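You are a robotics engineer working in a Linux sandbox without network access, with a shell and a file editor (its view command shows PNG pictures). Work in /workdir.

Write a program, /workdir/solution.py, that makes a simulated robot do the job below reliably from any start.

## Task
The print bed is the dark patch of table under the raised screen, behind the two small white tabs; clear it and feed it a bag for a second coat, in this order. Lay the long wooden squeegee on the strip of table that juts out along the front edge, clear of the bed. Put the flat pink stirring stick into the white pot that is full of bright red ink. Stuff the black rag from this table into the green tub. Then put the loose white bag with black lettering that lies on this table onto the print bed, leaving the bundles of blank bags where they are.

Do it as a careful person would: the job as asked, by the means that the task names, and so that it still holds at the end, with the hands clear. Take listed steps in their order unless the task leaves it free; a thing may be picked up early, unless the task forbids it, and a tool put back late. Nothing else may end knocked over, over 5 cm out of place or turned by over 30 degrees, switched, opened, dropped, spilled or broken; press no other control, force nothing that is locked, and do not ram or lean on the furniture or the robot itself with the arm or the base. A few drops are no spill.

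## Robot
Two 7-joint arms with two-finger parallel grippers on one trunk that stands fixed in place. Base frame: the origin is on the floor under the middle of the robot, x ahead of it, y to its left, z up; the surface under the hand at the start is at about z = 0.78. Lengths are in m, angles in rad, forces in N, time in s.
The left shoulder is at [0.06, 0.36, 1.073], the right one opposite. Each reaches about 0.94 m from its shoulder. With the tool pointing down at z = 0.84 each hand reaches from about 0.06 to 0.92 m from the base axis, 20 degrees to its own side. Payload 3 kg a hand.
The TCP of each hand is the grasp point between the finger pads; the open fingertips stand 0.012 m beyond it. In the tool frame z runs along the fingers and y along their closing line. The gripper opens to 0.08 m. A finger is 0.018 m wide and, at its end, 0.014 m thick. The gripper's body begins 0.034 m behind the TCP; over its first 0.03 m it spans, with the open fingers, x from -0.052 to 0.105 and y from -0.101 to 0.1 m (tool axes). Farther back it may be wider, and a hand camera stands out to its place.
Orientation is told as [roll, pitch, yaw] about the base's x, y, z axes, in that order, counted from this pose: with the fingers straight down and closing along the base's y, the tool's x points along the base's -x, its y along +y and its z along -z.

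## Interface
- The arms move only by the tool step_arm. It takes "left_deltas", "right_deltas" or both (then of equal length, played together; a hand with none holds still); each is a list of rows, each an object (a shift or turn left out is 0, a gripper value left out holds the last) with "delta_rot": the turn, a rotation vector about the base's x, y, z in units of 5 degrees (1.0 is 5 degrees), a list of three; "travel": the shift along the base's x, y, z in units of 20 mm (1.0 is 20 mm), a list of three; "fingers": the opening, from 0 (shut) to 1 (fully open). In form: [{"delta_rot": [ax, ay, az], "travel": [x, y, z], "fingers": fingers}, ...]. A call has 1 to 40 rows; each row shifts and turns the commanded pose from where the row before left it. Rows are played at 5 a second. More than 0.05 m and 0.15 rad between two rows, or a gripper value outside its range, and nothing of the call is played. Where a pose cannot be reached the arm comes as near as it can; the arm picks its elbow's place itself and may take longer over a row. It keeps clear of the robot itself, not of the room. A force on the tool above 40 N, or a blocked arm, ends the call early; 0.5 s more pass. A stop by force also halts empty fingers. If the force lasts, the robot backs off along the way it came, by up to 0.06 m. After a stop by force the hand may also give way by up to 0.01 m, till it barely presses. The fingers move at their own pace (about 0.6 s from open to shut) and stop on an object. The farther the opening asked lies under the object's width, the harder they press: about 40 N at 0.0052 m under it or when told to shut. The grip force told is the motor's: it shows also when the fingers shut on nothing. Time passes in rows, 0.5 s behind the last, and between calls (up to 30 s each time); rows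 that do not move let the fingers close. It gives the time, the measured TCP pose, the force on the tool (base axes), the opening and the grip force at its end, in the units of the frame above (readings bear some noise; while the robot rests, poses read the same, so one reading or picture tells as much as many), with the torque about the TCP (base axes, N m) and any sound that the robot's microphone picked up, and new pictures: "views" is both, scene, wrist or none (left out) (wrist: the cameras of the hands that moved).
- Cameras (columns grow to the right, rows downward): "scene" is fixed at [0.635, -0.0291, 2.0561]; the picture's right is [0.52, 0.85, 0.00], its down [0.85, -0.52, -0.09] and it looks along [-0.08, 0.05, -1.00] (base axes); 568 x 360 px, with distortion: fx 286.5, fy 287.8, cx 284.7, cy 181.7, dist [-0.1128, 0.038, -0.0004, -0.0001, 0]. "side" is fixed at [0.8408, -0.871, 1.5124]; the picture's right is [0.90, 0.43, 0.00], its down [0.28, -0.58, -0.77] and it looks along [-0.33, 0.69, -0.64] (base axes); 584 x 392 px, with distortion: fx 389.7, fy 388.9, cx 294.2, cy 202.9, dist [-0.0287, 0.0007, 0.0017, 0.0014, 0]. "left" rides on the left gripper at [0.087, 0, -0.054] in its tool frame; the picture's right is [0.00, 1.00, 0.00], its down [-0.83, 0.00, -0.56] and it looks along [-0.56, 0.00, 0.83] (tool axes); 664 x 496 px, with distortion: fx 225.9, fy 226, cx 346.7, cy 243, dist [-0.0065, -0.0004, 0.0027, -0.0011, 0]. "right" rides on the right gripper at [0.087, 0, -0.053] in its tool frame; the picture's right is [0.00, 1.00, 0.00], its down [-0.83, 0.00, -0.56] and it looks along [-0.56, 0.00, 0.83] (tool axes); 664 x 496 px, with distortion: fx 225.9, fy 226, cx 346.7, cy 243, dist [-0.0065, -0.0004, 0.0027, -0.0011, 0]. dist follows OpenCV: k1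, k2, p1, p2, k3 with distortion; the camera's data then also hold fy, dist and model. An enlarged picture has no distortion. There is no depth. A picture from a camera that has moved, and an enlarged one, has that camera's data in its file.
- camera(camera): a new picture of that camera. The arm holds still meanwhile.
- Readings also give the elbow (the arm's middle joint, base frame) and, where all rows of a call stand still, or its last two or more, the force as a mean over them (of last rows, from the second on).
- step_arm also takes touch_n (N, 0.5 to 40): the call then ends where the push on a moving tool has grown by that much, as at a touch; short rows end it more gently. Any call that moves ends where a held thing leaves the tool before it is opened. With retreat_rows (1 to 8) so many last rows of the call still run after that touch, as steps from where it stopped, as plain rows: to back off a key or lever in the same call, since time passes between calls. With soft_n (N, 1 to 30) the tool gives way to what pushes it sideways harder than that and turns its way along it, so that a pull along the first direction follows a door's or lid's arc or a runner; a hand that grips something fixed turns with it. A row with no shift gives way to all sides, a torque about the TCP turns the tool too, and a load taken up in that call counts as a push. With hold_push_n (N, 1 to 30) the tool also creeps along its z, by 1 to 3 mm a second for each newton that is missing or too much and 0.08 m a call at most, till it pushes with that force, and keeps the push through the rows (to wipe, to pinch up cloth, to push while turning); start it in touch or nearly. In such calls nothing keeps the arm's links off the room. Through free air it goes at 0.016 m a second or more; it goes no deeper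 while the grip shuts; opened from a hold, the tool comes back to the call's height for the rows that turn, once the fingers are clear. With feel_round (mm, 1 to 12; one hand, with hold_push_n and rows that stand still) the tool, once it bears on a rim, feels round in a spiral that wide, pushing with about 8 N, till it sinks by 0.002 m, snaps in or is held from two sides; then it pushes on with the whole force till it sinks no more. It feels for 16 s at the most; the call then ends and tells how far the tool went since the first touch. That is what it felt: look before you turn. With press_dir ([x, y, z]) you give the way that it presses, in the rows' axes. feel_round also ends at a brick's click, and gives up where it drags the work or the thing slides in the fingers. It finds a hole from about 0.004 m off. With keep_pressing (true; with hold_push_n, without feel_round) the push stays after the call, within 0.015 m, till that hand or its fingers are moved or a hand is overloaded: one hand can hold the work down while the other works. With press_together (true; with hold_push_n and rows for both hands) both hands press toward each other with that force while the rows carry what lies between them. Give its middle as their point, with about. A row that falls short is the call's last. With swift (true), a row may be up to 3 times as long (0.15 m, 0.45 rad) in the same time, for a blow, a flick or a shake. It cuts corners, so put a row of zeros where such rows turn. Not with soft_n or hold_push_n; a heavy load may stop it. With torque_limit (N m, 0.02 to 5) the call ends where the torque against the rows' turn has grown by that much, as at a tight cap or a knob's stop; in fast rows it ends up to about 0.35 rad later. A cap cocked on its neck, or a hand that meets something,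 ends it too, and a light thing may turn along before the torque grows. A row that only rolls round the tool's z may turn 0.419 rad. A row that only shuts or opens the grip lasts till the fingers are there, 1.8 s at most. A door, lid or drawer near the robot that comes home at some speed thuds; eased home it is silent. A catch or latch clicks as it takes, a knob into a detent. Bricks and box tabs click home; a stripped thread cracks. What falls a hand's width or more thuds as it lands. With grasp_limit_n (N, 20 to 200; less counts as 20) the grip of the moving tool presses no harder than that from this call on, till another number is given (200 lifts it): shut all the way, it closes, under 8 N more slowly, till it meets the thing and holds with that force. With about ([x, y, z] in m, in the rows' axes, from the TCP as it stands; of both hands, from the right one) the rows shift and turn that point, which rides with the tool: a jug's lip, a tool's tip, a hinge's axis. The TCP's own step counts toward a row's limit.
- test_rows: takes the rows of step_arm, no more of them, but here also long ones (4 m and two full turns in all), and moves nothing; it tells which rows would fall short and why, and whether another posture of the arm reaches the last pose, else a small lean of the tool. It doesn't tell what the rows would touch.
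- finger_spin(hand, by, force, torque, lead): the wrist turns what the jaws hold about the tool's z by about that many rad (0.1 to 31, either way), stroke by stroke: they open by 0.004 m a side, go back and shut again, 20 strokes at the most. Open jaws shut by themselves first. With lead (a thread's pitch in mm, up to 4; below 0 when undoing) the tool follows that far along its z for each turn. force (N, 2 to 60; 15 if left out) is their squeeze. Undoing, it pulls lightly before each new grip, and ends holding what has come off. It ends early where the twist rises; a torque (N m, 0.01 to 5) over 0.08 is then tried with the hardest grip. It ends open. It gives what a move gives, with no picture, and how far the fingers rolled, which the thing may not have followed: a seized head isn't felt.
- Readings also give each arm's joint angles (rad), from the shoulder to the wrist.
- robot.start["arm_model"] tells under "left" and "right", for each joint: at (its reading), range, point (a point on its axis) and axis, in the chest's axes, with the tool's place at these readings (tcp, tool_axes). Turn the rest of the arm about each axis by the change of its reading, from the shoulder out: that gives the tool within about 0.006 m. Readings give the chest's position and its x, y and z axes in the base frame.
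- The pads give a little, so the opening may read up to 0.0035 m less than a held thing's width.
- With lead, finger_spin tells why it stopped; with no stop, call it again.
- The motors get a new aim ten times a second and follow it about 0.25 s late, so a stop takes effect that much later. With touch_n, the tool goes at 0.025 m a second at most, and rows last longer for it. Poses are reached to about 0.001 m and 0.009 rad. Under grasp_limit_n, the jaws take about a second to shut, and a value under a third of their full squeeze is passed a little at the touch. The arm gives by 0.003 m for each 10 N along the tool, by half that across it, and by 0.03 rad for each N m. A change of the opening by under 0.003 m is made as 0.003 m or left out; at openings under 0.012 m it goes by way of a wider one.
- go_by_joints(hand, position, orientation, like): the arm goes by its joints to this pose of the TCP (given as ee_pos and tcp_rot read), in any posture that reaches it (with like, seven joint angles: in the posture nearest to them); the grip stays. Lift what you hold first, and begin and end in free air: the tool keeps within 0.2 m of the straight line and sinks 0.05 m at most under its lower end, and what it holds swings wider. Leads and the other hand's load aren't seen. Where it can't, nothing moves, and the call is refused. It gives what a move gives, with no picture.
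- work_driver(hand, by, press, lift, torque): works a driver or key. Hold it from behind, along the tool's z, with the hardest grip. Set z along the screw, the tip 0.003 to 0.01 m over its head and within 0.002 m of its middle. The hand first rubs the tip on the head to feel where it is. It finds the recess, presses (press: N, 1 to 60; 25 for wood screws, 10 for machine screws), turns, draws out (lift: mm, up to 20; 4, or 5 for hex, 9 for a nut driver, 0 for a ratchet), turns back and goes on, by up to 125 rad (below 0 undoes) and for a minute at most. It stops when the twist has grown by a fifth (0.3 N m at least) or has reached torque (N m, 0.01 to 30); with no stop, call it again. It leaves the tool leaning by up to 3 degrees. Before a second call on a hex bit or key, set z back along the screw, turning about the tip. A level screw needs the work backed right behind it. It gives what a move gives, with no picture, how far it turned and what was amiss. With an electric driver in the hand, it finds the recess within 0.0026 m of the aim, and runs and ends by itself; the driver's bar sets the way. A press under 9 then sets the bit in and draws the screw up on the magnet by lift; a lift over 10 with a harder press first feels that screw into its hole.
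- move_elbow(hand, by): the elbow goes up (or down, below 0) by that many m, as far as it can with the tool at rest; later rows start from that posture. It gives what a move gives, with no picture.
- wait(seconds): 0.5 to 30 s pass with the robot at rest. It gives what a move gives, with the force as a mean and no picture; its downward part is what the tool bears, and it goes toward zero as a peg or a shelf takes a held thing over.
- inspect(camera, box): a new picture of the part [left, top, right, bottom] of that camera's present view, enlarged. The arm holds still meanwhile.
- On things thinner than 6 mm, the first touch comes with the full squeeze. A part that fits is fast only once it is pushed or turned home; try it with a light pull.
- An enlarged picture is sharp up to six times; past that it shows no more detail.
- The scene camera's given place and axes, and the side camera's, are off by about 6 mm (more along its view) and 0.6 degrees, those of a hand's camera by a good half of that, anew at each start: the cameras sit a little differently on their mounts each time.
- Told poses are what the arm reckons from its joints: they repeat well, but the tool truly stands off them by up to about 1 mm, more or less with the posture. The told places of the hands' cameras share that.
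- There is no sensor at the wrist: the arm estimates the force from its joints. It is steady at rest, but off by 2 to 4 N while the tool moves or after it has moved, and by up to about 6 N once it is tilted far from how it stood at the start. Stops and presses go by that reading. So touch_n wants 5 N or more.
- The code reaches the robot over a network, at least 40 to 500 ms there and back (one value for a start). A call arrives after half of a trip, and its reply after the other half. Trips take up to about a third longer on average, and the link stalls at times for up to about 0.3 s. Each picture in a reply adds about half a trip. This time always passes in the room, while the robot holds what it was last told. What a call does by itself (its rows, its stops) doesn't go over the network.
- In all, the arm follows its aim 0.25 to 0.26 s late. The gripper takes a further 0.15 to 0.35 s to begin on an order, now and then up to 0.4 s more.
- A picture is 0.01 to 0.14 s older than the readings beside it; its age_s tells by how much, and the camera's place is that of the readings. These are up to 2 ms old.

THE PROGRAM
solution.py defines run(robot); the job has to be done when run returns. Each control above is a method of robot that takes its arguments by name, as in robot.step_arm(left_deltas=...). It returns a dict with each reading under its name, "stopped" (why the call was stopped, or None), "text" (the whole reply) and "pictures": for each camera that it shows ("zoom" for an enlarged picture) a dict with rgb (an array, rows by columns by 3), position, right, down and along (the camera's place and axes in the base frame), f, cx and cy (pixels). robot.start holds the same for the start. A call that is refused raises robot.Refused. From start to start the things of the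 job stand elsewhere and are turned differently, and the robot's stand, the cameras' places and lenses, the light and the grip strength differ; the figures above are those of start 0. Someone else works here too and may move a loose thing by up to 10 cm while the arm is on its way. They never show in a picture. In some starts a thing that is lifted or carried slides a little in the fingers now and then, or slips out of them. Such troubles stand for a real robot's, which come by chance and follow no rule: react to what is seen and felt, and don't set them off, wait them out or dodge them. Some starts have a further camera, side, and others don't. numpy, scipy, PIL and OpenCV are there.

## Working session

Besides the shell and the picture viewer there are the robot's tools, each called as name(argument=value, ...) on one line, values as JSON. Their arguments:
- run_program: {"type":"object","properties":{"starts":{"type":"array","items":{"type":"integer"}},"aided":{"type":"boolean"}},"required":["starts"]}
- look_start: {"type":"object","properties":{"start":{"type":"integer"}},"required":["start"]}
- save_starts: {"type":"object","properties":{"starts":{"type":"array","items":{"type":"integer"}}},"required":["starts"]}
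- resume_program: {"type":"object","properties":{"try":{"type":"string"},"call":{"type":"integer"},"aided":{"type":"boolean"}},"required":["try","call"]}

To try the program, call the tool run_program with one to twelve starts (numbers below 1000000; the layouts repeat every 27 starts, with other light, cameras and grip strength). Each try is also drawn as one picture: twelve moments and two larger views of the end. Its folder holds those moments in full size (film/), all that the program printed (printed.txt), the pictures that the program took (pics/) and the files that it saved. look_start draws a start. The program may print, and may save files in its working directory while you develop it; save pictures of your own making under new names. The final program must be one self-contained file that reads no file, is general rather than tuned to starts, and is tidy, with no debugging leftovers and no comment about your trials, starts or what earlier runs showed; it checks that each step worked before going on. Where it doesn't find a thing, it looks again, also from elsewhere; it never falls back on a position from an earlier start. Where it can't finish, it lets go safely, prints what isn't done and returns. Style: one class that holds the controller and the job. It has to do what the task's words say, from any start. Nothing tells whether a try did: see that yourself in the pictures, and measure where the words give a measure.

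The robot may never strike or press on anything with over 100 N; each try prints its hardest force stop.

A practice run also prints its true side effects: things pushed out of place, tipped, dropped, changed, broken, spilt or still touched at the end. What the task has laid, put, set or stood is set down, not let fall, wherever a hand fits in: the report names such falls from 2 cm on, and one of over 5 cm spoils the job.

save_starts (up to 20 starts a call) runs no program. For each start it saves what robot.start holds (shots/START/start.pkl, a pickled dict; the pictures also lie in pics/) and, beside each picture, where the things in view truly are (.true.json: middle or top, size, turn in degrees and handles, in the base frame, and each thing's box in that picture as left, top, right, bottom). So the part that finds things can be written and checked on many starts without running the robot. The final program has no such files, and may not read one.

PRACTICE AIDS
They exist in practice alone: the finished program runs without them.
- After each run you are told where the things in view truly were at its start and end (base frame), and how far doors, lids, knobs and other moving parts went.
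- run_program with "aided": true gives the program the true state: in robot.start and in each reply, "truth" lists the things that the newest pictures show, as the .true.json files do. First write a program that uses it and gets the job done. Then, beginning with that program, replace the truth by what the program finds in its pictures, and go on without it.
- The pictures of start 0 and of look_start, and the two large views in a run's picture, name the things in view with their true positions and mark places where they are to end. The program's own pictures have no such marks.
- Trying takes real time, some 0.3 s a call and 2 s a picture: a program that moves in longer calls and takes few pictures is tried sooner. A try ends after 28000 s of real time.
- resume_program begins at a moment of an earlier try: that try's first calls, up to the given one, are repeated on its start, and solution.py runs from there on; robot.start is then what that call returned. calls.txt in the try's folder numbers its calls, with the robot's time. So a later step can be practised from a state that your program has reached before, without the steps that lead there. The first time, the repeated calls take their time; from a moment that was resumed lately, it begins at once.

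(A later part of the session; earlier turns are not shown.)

run_program(starts=[0,2,14,22], aided=true)

```text
start 0: the program ran to its end; ended at 307 s after 129 calls; force stops 0; side effects: none; picture: runs/036_start0/film.png
truly, at the start (base frame, m): long squeegee middle [0.552, -0.03, 0.822], turned -64.0 degrees; table front strip top [0.325, -0.545, 0.78], turned -90.0 degrees; pink ink stirrer middle [0.858, -0.181, 0.783], turned 2.0 degrees; red ink pot middle [0.319, -0.066, 0.828], turned -12.0 degrees; black rag middle [0.709, -0.282, 0.789], its own corners [[0.64, -0.334, 0.78], [0.773, -0.339, 0.78], [0.78, -0.218, 0.78], [0.628, -0.218, 0.784]], 72% lying open; green tub middle [0.449, -0.369, 0.835], turned -146.0 degrees; freshly printed carrier bag middle [0.713, 0.463, 0.812], its own corners [[0.742, 0.805, 0.819], [0.391, 0.38, 0.78], [0.681, 0.13, 0.78], [1.033, 0.545, 0.782]], 100% lying open; print bed top [0.742, -0.093, 0.78], turned -90.0 degrees; lid middle [0.727, -0.516, 1.008], turned 4.0 degrees
truly, at the end (base frame, m): long squeegee middle [0.284, -0.581, 0.79], turned -90.0 degrees; table front strip top [0.325, -0.545, 0.78], turned -90.0 degrees; pink ink stirrer middle [0.303, -0.075, 0.854], turned 30.0 degrees; red ink pot middle [0.319, -0.066, 0.828], turned -12.0 degrees; black rag middle [0.448, -0.366, 0.815], its own corners [[0.433, -0.413, 0.787], [0.482, -0.409, 0.784], [0.505, -0.364, 0.784], [0.458, -0.331, 0.784]], 24% lying open; green tub middle [0.449, -0.369, 0.835], turned -146.0 degrees; freshly printed carrier bag middle [0.744, -0.092, 0.78], its own corners [[0.539, 0.185, 0.78], [0.549, -0.375, 0.78], [0.948, -0.368, 0.78], [0.939, 0.192, 0.78]], 100% lying open; print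 bed top [0.742, -0.093, 0.78], turned -90.0 degrees
truly, parts that move: right wing screw turns from 0 (shut) to 180 (open) degrees: -0 at the start, -0 to -0 on the way, -0 at the end; printing screen turns from 0 (shut) to 100 (open) degrees: 100 at the start, 100 to 100 on the way, 100 at the end
  [13 37s 69s] note#5 right squeegee   moved 0.085 1 BIG err [0.004, -0.004] -179.6 up
  [34 92s 151s] note#9 right stick   moved 0.090 1 BIG err [0.004, 0.001] 0.1
  [47 114s 183s] note#11 right pot   moved 0.084 0 BIG err [0.005, -0.0]
  [68 152s 255s] note#15 right rag   moved 0.092 0 BIG err [-0.012, -0.005]
  [81 182s 352s] note#17 right tub   moved 0.086 0 BIG err [-0.005, -0.003]
  [98 213s 443s] note#20 right bag   moved 0.095 0 BIG err [0.003, 0.003] -0.6 at [-0.029, 0.564, 49.369]

start 2: the program ran to its end; ended at 314 s after 137 calls; force stops 0; side effects: none; picture: runs/036_start2/film.png
truly, at the start (base frame, m): long squeegee middle [0.562, -0.016, 0.822], turned 122.0 degrees; pink ink stirrer middle [0.768, -0.014, 0.783], turned 133.0 degrees; red ink pot middle [0.35, 0.064, 0.828], turned -167.0 degrees; black rag middle [0.709, -0.282, 0.789], its own corners [[0.64, -0.334, 0.78], [0.773, -0.339, 0.78], [0.78, -0.218, 0.78], [0.628, -0.218, 0.784]], 72% lying open; green tub middle [0.282, -0.442, 0.835], turned -163.0 degrees; freshly printed carrier bag middle [0.713, 0.463, 0.812], its own corners [[0.742, 0.805, 0.819], [0.391, 0.38, 0.78], [0.681, 0.13, 0.78], [1.033, 0.545, 0.782]], 100% lying open; print bed top [0.742, -0.093, 0.78], turned -90.0 degrees; lid middle [0.727, -0.516, 1.008], turned 4.0 degrees; large thinner bottle middle [0.727, -0.516, 0.896], turned 4.0 degrees; green ink pot middle [0.625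, -0.55, 0.828], turned -50.0 degrees; red tool tin middle [0.85, -0.503, 0.865], turned -85.0 degrees
truly, at the end (base frame, m): long squeegee middle [0.313, -0.187, 0.79], turned 89.0 degrees; table front strip top [0.325, -0.545, 0.78], turned -90.0 degrees; pink ink stirrer middle [0.334, 0.071, 0.854], turned 151.0 degrees; red ink pot middle [0.35, 0.064, 0.828], turned -167.0 degrees; black rag middle [0.271, -0.442, 0.814], its own corners [[0.233, -0.481, 0.857], [0.274, -0.497, 0.784], [0.318, -0.434, 0.789], [0.274, -0.384, 0.817]], 28% lying open; green tub middle [0.282, -0.442, 0.835], turned -163.0 degrees; freshly printed carrier bag middle [0.736, -0.087, 0.78], its own corners [[0.532, 0.19, 0.78], [0.54, -0.369, 0.78], [0.94, -0.364, 0.78], [0.932, 0.196, 0.78]], 100% lying open; print bed top [0.742, -0.093, 0.78], turned -90.0 degrees
truly, parts that move: printing screen turns from 0 (shut) to 100 (open) degrees: 100 at the start, 100 to 100 on the way, 100 at the end
  [13 32s 61s] note#5 right squeegee   moved 0.093 1 BIG err [0.002, 0.01] 0.4 up
  [37 88s 134s] note#9 left stick   moved 0.084 0 BIG err [0.002, -0.003] 0.2
  [41 106s 156s] note#10 right stick   moved 0.041 1 BIG err [-0.009, -0.007] -1.4
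  [59 144s 210s] note#13 left pot   moved 0.076 0 BIG err [-0.002, -0.007]
  [78 178s 274s] note#17 right rag   moved 0.093 0 BIG err [-0.02, 0.005]
  [91 205s 362s] note#19 right tub   moved 0.088 0 BIG err [-0.008, 0.003]
  [110 236s 442s] note#22 left bag   moved 0.090 1 BIG err [0.001, 0.001] -0.6 at [-0.029, 0.56, 49.982]

start 14: the program ran to its end; ended at 276 s after 133 calls; force stops 0; side effects: none; picture: runs/036_start14/film.png
truly, at the start (base frame, m): long squeegee middle [0.746, -0.128, 0.821], turned 6.0 degrees; table front strip top [0.375, -0.545, 0.78], turned -90.0 degrees; pink ink stirrer middle [0.861, 0.074, 0.783], turned 30.0 degrees; red ink pot middle [0.361, -0.007, 0.828], turned 11.0 degrees; black rag middle [0.759, -0.282, 0.789], its own corners [[0.691, -0.334, 0.78], [0.823, -0.339, 0.78], [0.83, -0.217, 0.78], [0.678, -0.218, 0.784]], 72% lying open; green tub middle [0.364, -0.316, 0.835], turned 64.0 degrees; freshly printed carrier bag middle [0.763, 0.463, 0.812], its own corners [[0.792, 0.805, 0.819], [0.441, 0.38, 0.78], [0.731, 0.13, 0.78], [1.083, 0.545, 0.782]], 100% lying open; print bed top [0.792, -0.093, 0.78], turned -90.0 degrees; lid middle [0.777, -0.516, 1.008], turned 4.0 degrees; large thinner bottle middle [0.777, -0.516, 0.896], turned 4.0 degrees; green ink pot middle [0.675, -0.55, 0.828], turned -50.0 degrees
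truly, at the end (base frame, m): long squeegee middle [0.334, -0.669, 0.79], turned 90.0 degrees; table front strip top [0.375, -0.545, 0.78], turned -90.0 degrees; pink ink stirrer middle [0.344, -0.015, 0.854], turned 29.0 degrees; red ink pot middle [0.361, -0.007, 0.828], turned 12.0 degrees; black rag middle [0.357, -0.329, 0.817], its own corners [[0.301, -0.316, 0.873], [0.339, -0.37, 0.818], [0.398, -0.32, 0.784], [0.344, -0.285, 0.784]], 20% lying open; green tub middle [0.364, -0.316, 0.835], turned 64.0 degrees; freshly printed carrier bag middle [0.802, -0.095, 0.78], its own corners [[0.603, 0.186, 0.78], [0.601, -0.374, 0.78], [1.0, -0.376, 0.78], [1.003, 0.184, 0.78]], 100% lying open; print bed top [0.792, -0.093, 0.78], turned -90.0 degrees
truly, parts that move: printing screen turns from 0 (shut) to 100 (open) degrees: 100 at the start, 100 to 100 on the way, 100 at the end
  [13 35s 67s] note#5 right squeegee   moved 0.092 0 BIG err [0.002, 0.001] -0.1 up
putting the stick into the red ink: no arm can get at the stick where it lies
  [54 115s 181s] note#13 right pot   moved 0.085 0 BIG err [-0.002, 0.0]
  [72 142s 238s] note#17 right rag   moved 0.082 0 BIG err [-0.003, 0.004]
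  [85 166s 309s] note#19 right tub   moved 0.092 0 BIG err [-0.002, -0.002]
  [105 197s 390s] note#22 left bag   moved 0.090 2 BIG err [0.006, 0.002] -2.4 at [-0.029, 0.564, 47.814]
  [120 242s 527s] note#24 right bag   moved 0.033 2 BIG err [-0.004, -0.001] 0.6 at [-0.025, 0.417, 89.406]

start 22: the program ran to its end; ended at 319 s after 142 calls; force stops 0; side effects: none; picture: runs/036_start22/film.png
truly, at the start (base frame, m): long squeegee middle [0.732, -0.029, 0.821], turned -154.0 degrees; table front strip top [0.325, -0.445, 0.78], turned -90.0 degrees; pink ink stirrer middle [0.896, 0.144, 0.783], turned 126.0 degrees; red ink pot middle [0.31, 0.207, 0.828], turned -122.0 degrees; black rag middle [0.709, -0.182, 0.789], its own corners [[0.64, -0.234, 0.78], [0.773, -0.239, 0.78], [0.78, -0.118, 0.78], [0.628, -0.118, 0.784]], 72% lying open; green tub middle [0.426, -0.089, 0.835], turned -110.0 degrees; freshly printed carrier bag middle [0.713, 0.563, 0.812], its own corners [[0.742, 0.905, 0.819], [0.391, 0.48, 0.78], [0.681, 0.23, 0.78], [1.033, 0.645, 0.782]], 100% lying open; print bed top [0.742, 0.007, 0.78], turned -90.0 degrees; lid middle [0.727, -0.416, 1.008], turned 4.0 degrees; large thinner bottle middle [0.727, -0.416, 0.896], turned 4.0 degrees; green ink pot middle [0.625, -0.45, 0.828], turned -50.0 degrees
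truly, at the end (base frame, m): long squeegee middle [0.365, -0.367, 0.79], turned -90.0 degrees; table front strip top [0.325, -0.445, 0.78], turned -90.0 degrees; pink ink stirrer middle [0.292, 0.213, 0.854], turned 166.0 degrees; red ink pot middle [0.309, 0.207, 0.828], turned -122.0 degrees; black rag middle [0.43, -0.091, 0.81], its own corners [[0.404, -0.143, 0.801], [0.46, -0.128, 0.784], [0.426, -0.049, 0.784], [0.409, -0.086, 0.788]], 27% lying open; green tub middle [0.426, -0.089, 0.835], turned -110.0 degrees; freshly printed carrier bag middle [0.754, -0.011, 0.78], its own corners [[0.556, 0.271, 0.78], [0.551, -0.288, 0.78], [0.951, -0.293, 0.78], [0.956, 0.267, 0.78]], 100% lying open; print bed top [0.742, 0.007, 0.78], turned -90.0 degrees
truly, parts that move: printing screen turns from 0 (shut) to 100 (open) degrees: 100 at the start, 100 to 100 on the way, 100 at the end; middle wing screw turns from 0 (shut) to 180 (open) degrees: -0 at the start, -0 to -0 on the way, -0 at the end; left wing screw turns from 0 (shut) to 180 (open) degrees: -0 at the start, -0 to -0 on the way, -0 at the end
  [13 32s 66s] note#5 right squeegee   moved 0.096 1 BIG err [-0.008, -0.002] -178.1 up
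  [40 90s 149s] note#10 left stick   moved 0.098 1 BIG err [0.001, 0.001] 0.4
  [53 116s 186s] note#12 left pot   moved 0.095 0 BIG err [0.001, -0.002]
  [72 153s 269s] note#15 right rag   moved 0.078 0 BIG err [0.0, 0.005]
  [85 180s 353s] note#17 right tub   moved 0.097 0 BIG err [0.006, -0.005]
  [102 210s 436s] note#20 left bag   moved 0.111 1 BIG err [0.003, 0.003] -1.3 at [-0.031, 0.574, 48.825]
```

```bash
cd /workdir && cat dev/build.sh && dev/build.sh && wc -l solution.py && awk 'length>100' solution.py | head && grep -n -i "open(\|pickle\|json\|truth\|imwrite\|debug\|import " solution.py | head -40; python3 -m py_compile solution.py && echo compiled
```

```text
#!/bin/sh
# build.sh [extra files]: concatenates the sources (and dev extras) into solution.py
cd /workdir && cat dev/src/a_head.py dev/src/b_sight.py dev/src/c_motion.py dev/src/d_look.py dev/src/e_job.py "$@" > solution.py && python -c "import ast;ast.parse(open('solution.py').read())"
1599 solution.py
7:from contextlib import suppress
8:from itertools import product
10:import cv2
11:import numpy as np
12:from scipy.spatial.transform import Rotation
compiled
```

```bash
cd /workdir; sed -n 1,420p solution.py
```

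```text
"""Clears the print bed of a screen-printing table and feeds it a bag for a second coat.

Things are found by fitting their shapes to the pictures: roughly from afar, then with the hand's
own camera just before the hand acts. Every step is checked in a new picture and repeated if need
be. Poses are 4 x 4 matrices in the base frame; lengths are in m and angles in rad.
"""
from contextlib import suppress
from itertools import product

import cv2
import numpy as np
from scipy.spatial.transform import Rotation

PI, DEG = np.pi, np.pi / 180
TABLE_Z = 0.78

# The table in its own frame: origin in the middle of the print bed, x toward the screen.
# Areas are (x from, x to, y from, y to); fixtures add the height to keep above.
TABS = ((-0.2025, -0.126), (-0.2005, 0.116))
TAB_ROW = (-0.5, -0.195, -0.15, 0.14, 0.5)          # the bag would catch on the tabs in here
LANE = 0.025                                        # so it is led in this much farther back
STRIP = (-0.537, -0.297, -1.147, 0.243)
TOP = ((-0.54, 0.37, -1.155, 0.245), (-0.4, 0.37, 0.24, 1.0))
BUNDLE = (-0.19, 0.23, 0.37, 0.95, 0.04)
FIXTURES = (BUNDLE,
            (0.275, 0.50, -0.32, 0.30, 0.75),       # raised screen
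            (-0.07, 0.37, -1.15, -0.35, 0.25),      # bottles and tool tin
            (-0.26, -0.07, -0.75, -0.41, 0.12),     # cans and pots
            (-1.50, 0.50, 1.10, 1.60, 0.50))        # drying rack
OVERLOOKS = ((-0.2, -0.05), (-0.3, -0.3), (-0.2, 0.3), (-0.08, -0.05))

# The things: length, width and height, or the radii at rim and foot and the height.
SQUEEGEE = (0.295, 0.024, 0.082)
STICK = (0.17, 0.028, 0.007)
RAG = (0.15, 0.12, 0.02)
BAG = (0.556, 0.392, 0.0)
POT = (0.043, 0.037, 0.095)
TUB = (0.069, 0.052, 0.11)

# The robot.
SIDE = {"left": 1, "right": -1}
OTHER = {"left": "right", "right": "left"}
SHOULDER = {hand: np.array([0.06, 0.36 * side, 1.073]) for hand, side in SIDE.items()}
UPPER_ARM, FOREARM, WRIST_BACK, WRIST_ASIDE = 0.327, 0.393, 0.207, 0.088
SPAN = (0.26, 0.702)                                # usable distance from shoulder to wrist
YAW_RANGE = 168 * DEG                               # to either side of the hand's middle yaw
DOWN = np.diag([-1.0, 1.0, -1.0, 1.0])
OPEN, STICK_OPENING, FINGERTIP = 0.08, 0.056, 0.012
CAMERA = np.array([0.087, 0.0, -0.054])
HAND_POINTS = np.array(
    [(x * half, y, z) for x, y, (half, z) in product(
        (-1, 0, 1), np.linspace(-0.1, 0.1, 7), ((0.022, -0.034), (0.03, -0.07), (0.03, -0.125)))]
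    + list(product((0.068, 0.105), (-0.022, 0.022), (-0.034, -0.075)))
    + list(product((-0.052,), (-0.025, 0.025), (-0.05, -0.12))))
ARM_RADII = np.array([0.05, 0.06, 0.085, 0.07, 0.07])
ARMS_APART = 0.25                                   # from an arm to the other one's shoulder


class Setback(Exception):
    """A step did not go as planned and has to be begun anew."""


def shift(x=0.0, y=0.0, z=0.0):
    pose = np.eye(4)
    pose[:3, 3] = x, y, z
    return pose


def turn(axis, angle):
    pose = np.eye(4)
    i, j = {"x": (1, 2), "y": (2, 0), "z": (0, 1)}[axis]
    pose[i, i] = pose[j, j] = np.cos(angle)
    pose[j, i], pose[i, j] = np.sin(angle), -np.sin(angle)
    return pose


def frame(x, y, yaw=0.0, z=0.0):
    return shift(x, y, z) @ turn("z", yaw)


def tool(x, y, z, yaw, lean=0.0):
    """A TCP pose whose camera looks along yaw; a positive lean lifts the camera."""
    return frame(x, y, yaw, z) @ turn("y", lean) @ DOWN


def touching(x, y, yaw, lean):
    """A TCP pose with the fingertips just on the table."""
    return tool(x, y, FINGERTIP * np.cos(lean) + 0.009 * abs(np.sin(lean)) + 0.001, yaw, lean)


def raised(pose, by):
    return shift(z=by) @ pose


def relative(base, pose):
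    return np.linalg.inv(base) @ pose


def yaw_of(pose):
    return np.arctan2(pose[..., 1, 0], pose[..., 0, 0])


def wrap(angle):
    return (angle + PI) % (2 * PI) - PI


def gap(a, b):
    """The distance and the angle between two poses."""
    step = relative(a, b)
    return np.linalg.norm(step[:3, 3]), np.arccos(np.clip((np.trace(step) - 2) / 2, -1, 1))


def carried(poses, points):
    """Points given in the frame of one or many poses, in the base frame."""
    return points @ np.swapaxes(poses[..., :3, :3], -1, -2) + poses[..., None, :3, 3]


def grid(*axes):
    return np.array(list(product(*(np.atleast_1d(axis) for axis in axes))), float)


def spread(half, count):
    return np.linspace(-half, half, count)


def fingertips(opening=OPEN):
    inner, outer = opening / 2, opening / 2 + 0.014
    return grid(spread(0.009, 2), (-outer, -inner, inner, outer), FINGERTIP)


def within(area, points, margin=0.0):
    x, y = points[..., 0], points[..., 1]
    return ((x > area[0] + margin) & (x < area[1] - margin)
            & (y > area[2] + margin) & (y < area[3] - margin))


def within_any(areas, points):
    return np.any([within(area, points) for area in areas], 0)


def cheapest(options):
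    return sorted(options, key=lambda option: option[0])


def clearance(points, blocks):
    """Distance from points to the nearest upright block (x, y, yaw, half sides, rounding, top)."""
    x, y, yaw, half_x, half_y, rounding, top = blocks.T
    dx, dy = points[..., 0, None] - x, points[..., 1, None] - y
    along = np.abs(dx * np.cos(yaw) + dy * np.sin(yaw)) - half_x
    across = np.abs(dy * np.cos(yaw) - dx * np.sin(yaw)) - half_y
    aside = (np.hypot(np.maximum(along, 0), np.maximum(across, 0))
             + np.minimum(np.maximum(along, across), 0) - rounding)
    above = points[..., 2, None] - top
    return (np.hypot(np.maximum(aside, 0), np.maximum(above, 0))
            + np.minimum(np.maximum(aside, above), 0)).min(-1)


def arm_shape(hand, poses):
    """The middles of the balls that cover wrist and forearm, and the shoulder-to-wrist distance."""
    tcp, axis = poses[..., :3, 3], poses[..., :3, 2]
    back = tcp - WRIST_BACK * axis
    inward = SHOULDER[hand] - back + (0, 0, 0.1)
    inward -= (inward * axis).sum(-1, keepdims=True) * axis
    wrist = back + WRIST_ASIDE * inward / np.linalg.norm(inward, axis=-1, keepdims=True)
    line = wrist - SHOULDER[hand]
    span = np.linalg.norm(line, axis=-1, keepdims=True)
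    line = line / span
    upward = (0, 0, 1) - line[..., 2:] * line
    upward /= np.linalg.norm(upward, axis=-1, keepdims=True)
    ahead = np.clip((span ** 2 + UPPER_ARM ** 2 - FOREARM ** 2) / (2 * span), -UPPER_ARM, UPPER_ARM)
    elbow = SHOULDER[hand] + ahead * line + np.sqrt(UPPER_ARM ** 2 - ahead ** 2) * upward
    balls = (tcp - 0.15 * axis, back, wrist, 0.75 * wrist + 0.25 * elbow, (wrist + elbow) / 2)
    return np.stack(balls, -2), span[..., 0]


def to_polar(hand, poses):
    """Radius, bearing and height about the shoulder, yaw from the wrist's middle, and tilt."""
    offset, axis = poses[..., :3, 3] - SHOULDER[hand], poses[..., :3, 2]
    bearing = np.arctan2(offset[..., 1], offset[..., 0])
    tilt = np.cross((0, 0, -1), axis)
    sine = np.linalg.norm(tilt, axis=-1, keepdims=True)
    tilt *= np.arctan2(sine, -axis[..., 2:]) / np.maximum(sine, 1e-9)
    upright = Rotation.from_rotvec(-tilt).as_matrix() @ poses[..., :3, :3] @ DOWN[:3, :3]
    yaw = wrap(yaw_of(upright) - bearing + SIDE[hand] * PI / 4)
    tilt = (tilt[..., None, :] @ upright)[..., 0, :]
    return np.stack([np.hypot(offset[..., 0], offset[..., 1]), bearing, offset[..., 2], yaw,
                     tilt[..., 0], tilt[..., 1]], -1)


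def from_polar(hand, polar):
    radius, bearing, height, yaw, tilt_x, tilt_y = polar.T
    zero = np.zeros_like(yaw)
    tilt = Rotation.from_rotvec(np.stack([tilt_x, tilt_y, zero], -1))
    swing = Rotation.from_rotvec(np.stack([zero, zero, yaw + bearing - SIDE[hand] * PI / 4], -1))
    poses = np.tile(np.eye(4), (len(polar), 1, 1))
    poses[:, :3, :3] = (swing * tilt).as_matrix() @ DOWN[:3, :3]
    poses[:, :3, 3] = SHOULDER[hand] + np.stack(
        [radius * np.cos(bearing), radius * np.sin(bearing), height], -1)
    return poses


def sweep(hand, stops, step, swing):
    """The poses of a move through the stops that arcs round the shoulder and spares the wrist."""
    polar = to_polar(hand, np.array(stops))
    path = [polar[:1]]
    for a, b in zip(polar, polar[1:]):
        d = b - a
        length = np.linalg.norm([d[0], d[1] * max(a[0], b[0]), d[2]])
        angle = np.linalg.norm([d[3] + d[1], d[4], d[5]])
        count = int(np.ceil(max(length / step, angle / swing, 1)))
        path.append(np.linspace(a, b, count + 1)[1:])
    return from_polar(hand, np.vstack(path))


def strain(hand, poses):
    """How near poses come to the limits of the arm: 0 at ease, infinite beyond them."""
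    span, yaw = arm_shape(hand, poses)[1], np.abs(to_polar(hand, poses)[..., 3])
    cost = (np.maximum(span - SPAN[1] + 0.025, 0) / 0.025) ** 2
    cost = cost + (np.maximum(SPAN[0] + 0.06 - span, 0) / 0.06) ** 2
    cost = cost + (np.maximum(yaw - YAW_RANGE + 0.6, 0) / 0.6) ** 2
    return np.where((span < SPAN[0]) | (span > SPAN[1]) | (yaw > YAW_RANGE), np.inf, cost)


def drawn_in(hand, poses):
    """Poses, moved toward or away from the shoulder till the arm reaches them with ease."""
    poses = poses.copy()
    outward = (poses[..., :3, 3] - SHOULDER[hand]) * (1, 1, 0)
    outward /= np.linalg.norm(outward, axis=-1, keepdims=True)
    for _ in range(4):
        span = arm_shape(hand, poses)[1][..., None]
        poses[..., :3, 3] += outward * (np.clip(span, SPAN[0] + 0.02, SPAN[1] - 0.008) - span)
    return poses


def ramp(value, low, high):
    return np.clip((value - low) / (high - low), 0, 1)


def frames(places, z=TABLE_Z):
    """The frames of many (x, y, yaw)."""
    poses = np.tile(shift(z=z), (len(places), 1, 1))
    poses[:, :2, 3] = places[:, :2]
    poses[:, 0, 0] = poses[:, 1, 1] = np.cos(places[:, 2])
    poses[:, 1, 0], poses[:, 0, 1] = np.sin(places[:, 2]), -np.sin(places[:, 2])
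    return poses


def place_of(pose):
    return np.array([*pose[:2, 3], yaw_of(pose)])


def project(view, points):
    """The pixels of points; those behind the camera fall outside the picture."""
    spots = points.astype(np.float32) @ view["matrix"][:, :3].T + view["matrix"][:, 3]
    return np.clip(spots[..., :2] / np.maximum(spots[..., 2:], 1e-3), -4000, 4000)


def sample(view, cue, points):
    """How well the picture has the colour at these points, and whether they are in sight."""
    pixels = project(view, points).reshape(-1, 2)
    pixels = np.resize(pixels, (-(-len(pixels) // 1000), 1000, 2))
    values = cv2.remap(cv2.merge([view[cue], view["seen"]]), pixels, None, cv2.INTER_LINEAR)
    values = values.reshape(-1, 2)[:points[..., 0].size].reshape(*points.shape[:-1], 2)
    return values[..., 0], values[..., 1] > 0.9


def blanked(view, covers):
    """The map of what is in sight, less what lies behind these convex sets of points."""
    seen = view["seen"].copy()
    for cover in covers:
        hull = cv2.convexHull(project(view, cover).astype(np.int32))
        cv2.fillConvexPoly(seen, hull, 0)
        cv2.polylines(seen, [hull], True, 0, 14)
    return seen


def make_view(picture, covers, wood, level, correction):
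    """A picture's projection and its maps of the colours that matter, each from 0 to 1.

    Covers are in the camera's way. Brightness is measured against the table's brown, which the
    paler wood must not be taken for; where little of it is in sight, against the given level.
    """
    lens = np.array([[picture["f"], 0, picture["cx"]],
                     [0, picture.get("fy", picture["f"]), picture["cy"]], [0, 0, 1]])
    rgb = np.asarray(picture["rgb"], np.float32)
    pixels = cv2.undistort(np.dstack([rgb, np.ones_like(rgb[..., 0])]), lens,
                           np.array(picture.get("dist", np.zeros(5)), float))
    camera = np.eye(4)
    camera[:3] = np.array([picture[key] for key in ("right", "down", "along", "position")]).T
    camera = correction @ camera
    view = {"eye": camera[:3, 3], "matrix": np.float32(lens @ np.linalg.inv(camera)[:3]),
            "seen": pixels[..., 3]}
    view["seen"] = blanked(view, covers)
    logs = np.log(cv2.GaussianBlur(pixels[..., :3], (0, 0), 0.7) + 4)
    light, red, blue = logs.mean(-1), logs[..., 0] - logs[..., 1], logs[..., 2] - logs[..., 1]
    brown = (np.abs(red - 0.13) < 0.08) & (np.abs(blue + 0.19) < 0.08) & (blanked(view, wood) > 0.9)
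    if brown.mean() > (0.005 if level is None else 0.03):
        level = np.percentile(light[brown], 30)
    light -= np.median(light) if level is None else level
    hue = blue / np.maximum(red, 0.1)
    grey = ramp(np.abs(red), 0.3, 0.18) * ramp(np.abs(blue), 0.4, 0.25)
    view.update(
        level=level,
        light=ramp(light, 0.35, 0.95),
        white=ramp(light, 0.6, 0.95) * grey,
        black=ramp(light, -0.35, -0.7) * grey * ramp(blue - red, -0.25, -0.1),
        edge=cv2.dilate(ramp(np.hypot(*np.gradient(light)), 0.02, 0.1), np.ones((2, 2))),
        rubber=ramp(blue - red, -0.22, -0.08) * grey,
        wood=(ramp(light, 0.1, 0.6) * ramp(light, 1.25, 1.05) * ramp(blue - red, -0.5, -0.36)
              * ramp(blue - red, 0.05, -0.1) * ramp(red, -0.1, 0)),
        pink=ramp(red, 0.2, 0.45) * ramp(hue, 0.17, 0.28) * ramp(light, -0.9, -0.6),
        red=ramp(red, 0.5, 1.0) * ramp(hue, 0.3, 0.22) * ramp(light, -0.8, -0.45),
        green=ramp(red, -0.2, -0.5) * ramp(blue, -0.3, -0.7))
    ground, paper = (cv2.morphologyEx(values, cv2.MORPH_CLOSE, np.ones((15, 15)))
                     for values in (light, view["white"]))
    view.update(print=ramp(ground - light, 0.08, 0.4) * paper, bare=1 - paper)
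    return view


def table_pixels(view, table):
    """Which pixels of a view show the table top."""
    rows, columns = np.indices(view["seen"].shape)
    spots = (np.dstack([columns, rows, np.ones_like(rows)])
             @ np.linalg.inv(view["matrix"] @ table[:, [0, 1, 3]]).T)
    return within_any(TOP, spots[..., :2] / np.maximum(spots[..., 2:], 1e-6))


def without(view, cue):
    """The view with all of that colour counted as in the way."""
    return {**view, "seen": view["seen"] * (cv2.dilate(view[cue], np.ones((7, 7))) < 0.5)}


def field_margin(poses, points):
    """By what angle the points lie within the clear field of the hand's camera, at the least."""
    x, y, z = np.moveaxis(carried(np.linalg.inv(poses), points) - CAMERA, -1, 0)
    ahead, aside = np.arctan2(-x, z), np.arctan2(np.abs(y), np.hypot(x, z))
    return np.min([ahead + 12 * DEG, 50 * DEG - ahead, 48 * DEG - aside], (0, -1))


def hand_covers(pose, opening):
    """The parts of a hand that are in its own camera's way."""
    body = grid((-0.05, 0.022), spread(0.2, 2), -0.034)
    finger = np.vstack([grid(spread(0.011, 2), (0, 0.015), (-0.01, 0.013)),
                        grid(spread(0.016, 2), (0.01, 0.05), -0.034)]) + (0, opening / 2, 0)
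    return [carried(pose, part) for part in (body, finger, finger * (1, -1, 1))]


def arm_covers(hand, pose, elbow):
    """Hulls round the links of an arm."""
    joints = [SHOULDER[hand] - (0, 0, 0.3), SHOULDER[hand], elbow, arm_shape(hand, pose)[0][2]]
    ball = 0.06 * np.vstack([np.eye(3), -np.eye(3), grid(*[spread(0.6, 2)] * 3)])
    gripper = carried(pose, np.vstack([HAND_POINTS, fingertips()]))
    return ([np.vstack([a + ball, b + ball]) for a, b in zip(joints, joints[1:])]
            + [np.vstack([joints[-1] + ball, gripper])])


def outline(corners, height, count=64):
    """Points round an anticlockwise polygon, denser on short edges, and their outward normals."""
    corners = np.array(corners, float)
    edges = np.roll(corners, -1, 0) - corners
    lengths = np.linalg.norm(edges, axis=1)
    shares = lengths ** 0.3
    along = (np.arange(count) + 0.5) / count * shares.sum()
    index = np.searchsorted(shares.cumsum(), along)
    part = 1 - (shares.cumsum()[index] - along) / shares[index]
    points, way = corners[index] + edges[index] * part[:, None], edges[index] / lengths[index, None]
    return np.c_[points, np.full(count, height)], np.c_[way[:, 1], -way[:, 0], np.zeros(count)]


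def rectangle(length, width, y=0.0):
    return np.array([(1, -1), (1, 1), (-1, 1), (-1, -1)]) * (length / 2, width / 2) + (0, y)


def circle(radius, count=24):
    angles = np.arange(count) * 2 * PI / count
    return radius * np.c_[np.cos(angles), np.sin(angles)]


def shape(cue, corners, top, margin, turns, least, foot=None, marks=(), signs=()):
    """How a thing looks: of that colour within its outline, and not so a margin beyond it.

    The outline lies at the height top and, where its wall is seen, at foot (scale, height).
    The thing looks the same again after turns; it counts as found from the quality least on.
    Marks are (colour, weight, points) that tell which way round it lies; signs are marks
    that add to the quality.
    """
    points, normals = outline(corners, top)
    feet = None if foot is None else points * (foot[0], foot[0], 0) + (0, 0, foot[1])
    return dict(cue=cue, points=points, normals=normals, feet=feet, margin=margin, turns=turns,
                least=least, marks=marks, signs=signs, size=np.linalg.norm(corners, axis=1).max())


STICK_HALF = [(-STICK[0] / 2, -0.009), (0.025, -0.009), (STICK[0] / 2, -STICK[1] / 2)]
STANDING = shape("wood", rectangle(*SQUEEGEE[:2]), 0.075, 0.009, PI, 0.35, foot=(1, 0.055))
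BLADE, BLADE_EDGE = (grid(spread(0.13, 20), y, 0.01) for y in (-0.031, -0.041))
LYING = shape("wood", rectangle(SQUEEGEE[0], 0.05, 0.016), 0.02, 0.009, 2 * PI, 0.35,
              marks=[("rubber", 0.15, BLADE), ("edge", -0.15, BLADE), ("edge", 0.15, BLADE_EDGE)])
SHAPES = {
    "pot": [shape("red", circle(POT[0] - 0.004), POT[2], 0.012, 0, 0.35)],
    "tub": [shape("green", circle(TUB[0]), TUB[2], 0.012, 0, 0.35, foot=(TUB[1] / TUB[0], 0))],
    "squeegee": [STANDING, LYING],
    "stick": [shape("pink", STICK_HALF + [(x, -y) for x, y in STICK_HALF[::-1]], 0.005, 0.006,
                    2 * PI, 0.35)],
    "rag": [shape("black", rectangle(0.135, 0.115), 0.008, 0.03, PI, 0.45),
            shape("black", circle(0.045), 0.015, 0.03, 0, 0.45)],
    "bag": [shape("white", rectangle(*BAG[:2]), 0.002, 0.014, 2 * PI, 0.55,
                  marks=[("print", 0.1, grid(-0.209, spread(0.03, 5), 0.002))],
                  signs=[("print", 1.2, grid((-0.038, -0.022, -0.006), spread(0.15, 22), 0.002)),
                         ("print", -1.2, grid((-0.07, 0.08), spread(0.15, 11), 0.002)),
                         ("bare", -1.0, grid((-0.15, -0.02, 0.15), spread(0.14, 4), 0.002))])],
}


def likeness(view, look, poses, lay=np.asarray):
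    """For a shape in each pose: the shares of its outline that match and that are in sight."""
    edge = carried(poses, look["points"])
    normals = look["normals"] @ np.swapaxes(poses[:, :3, :3], 1, 2)
    if look["feet"] is not None:
        feet = carried(poses, look["feet"])
        wall = np.cross(np.cross(edge - feet, normals), edge - feet)
```

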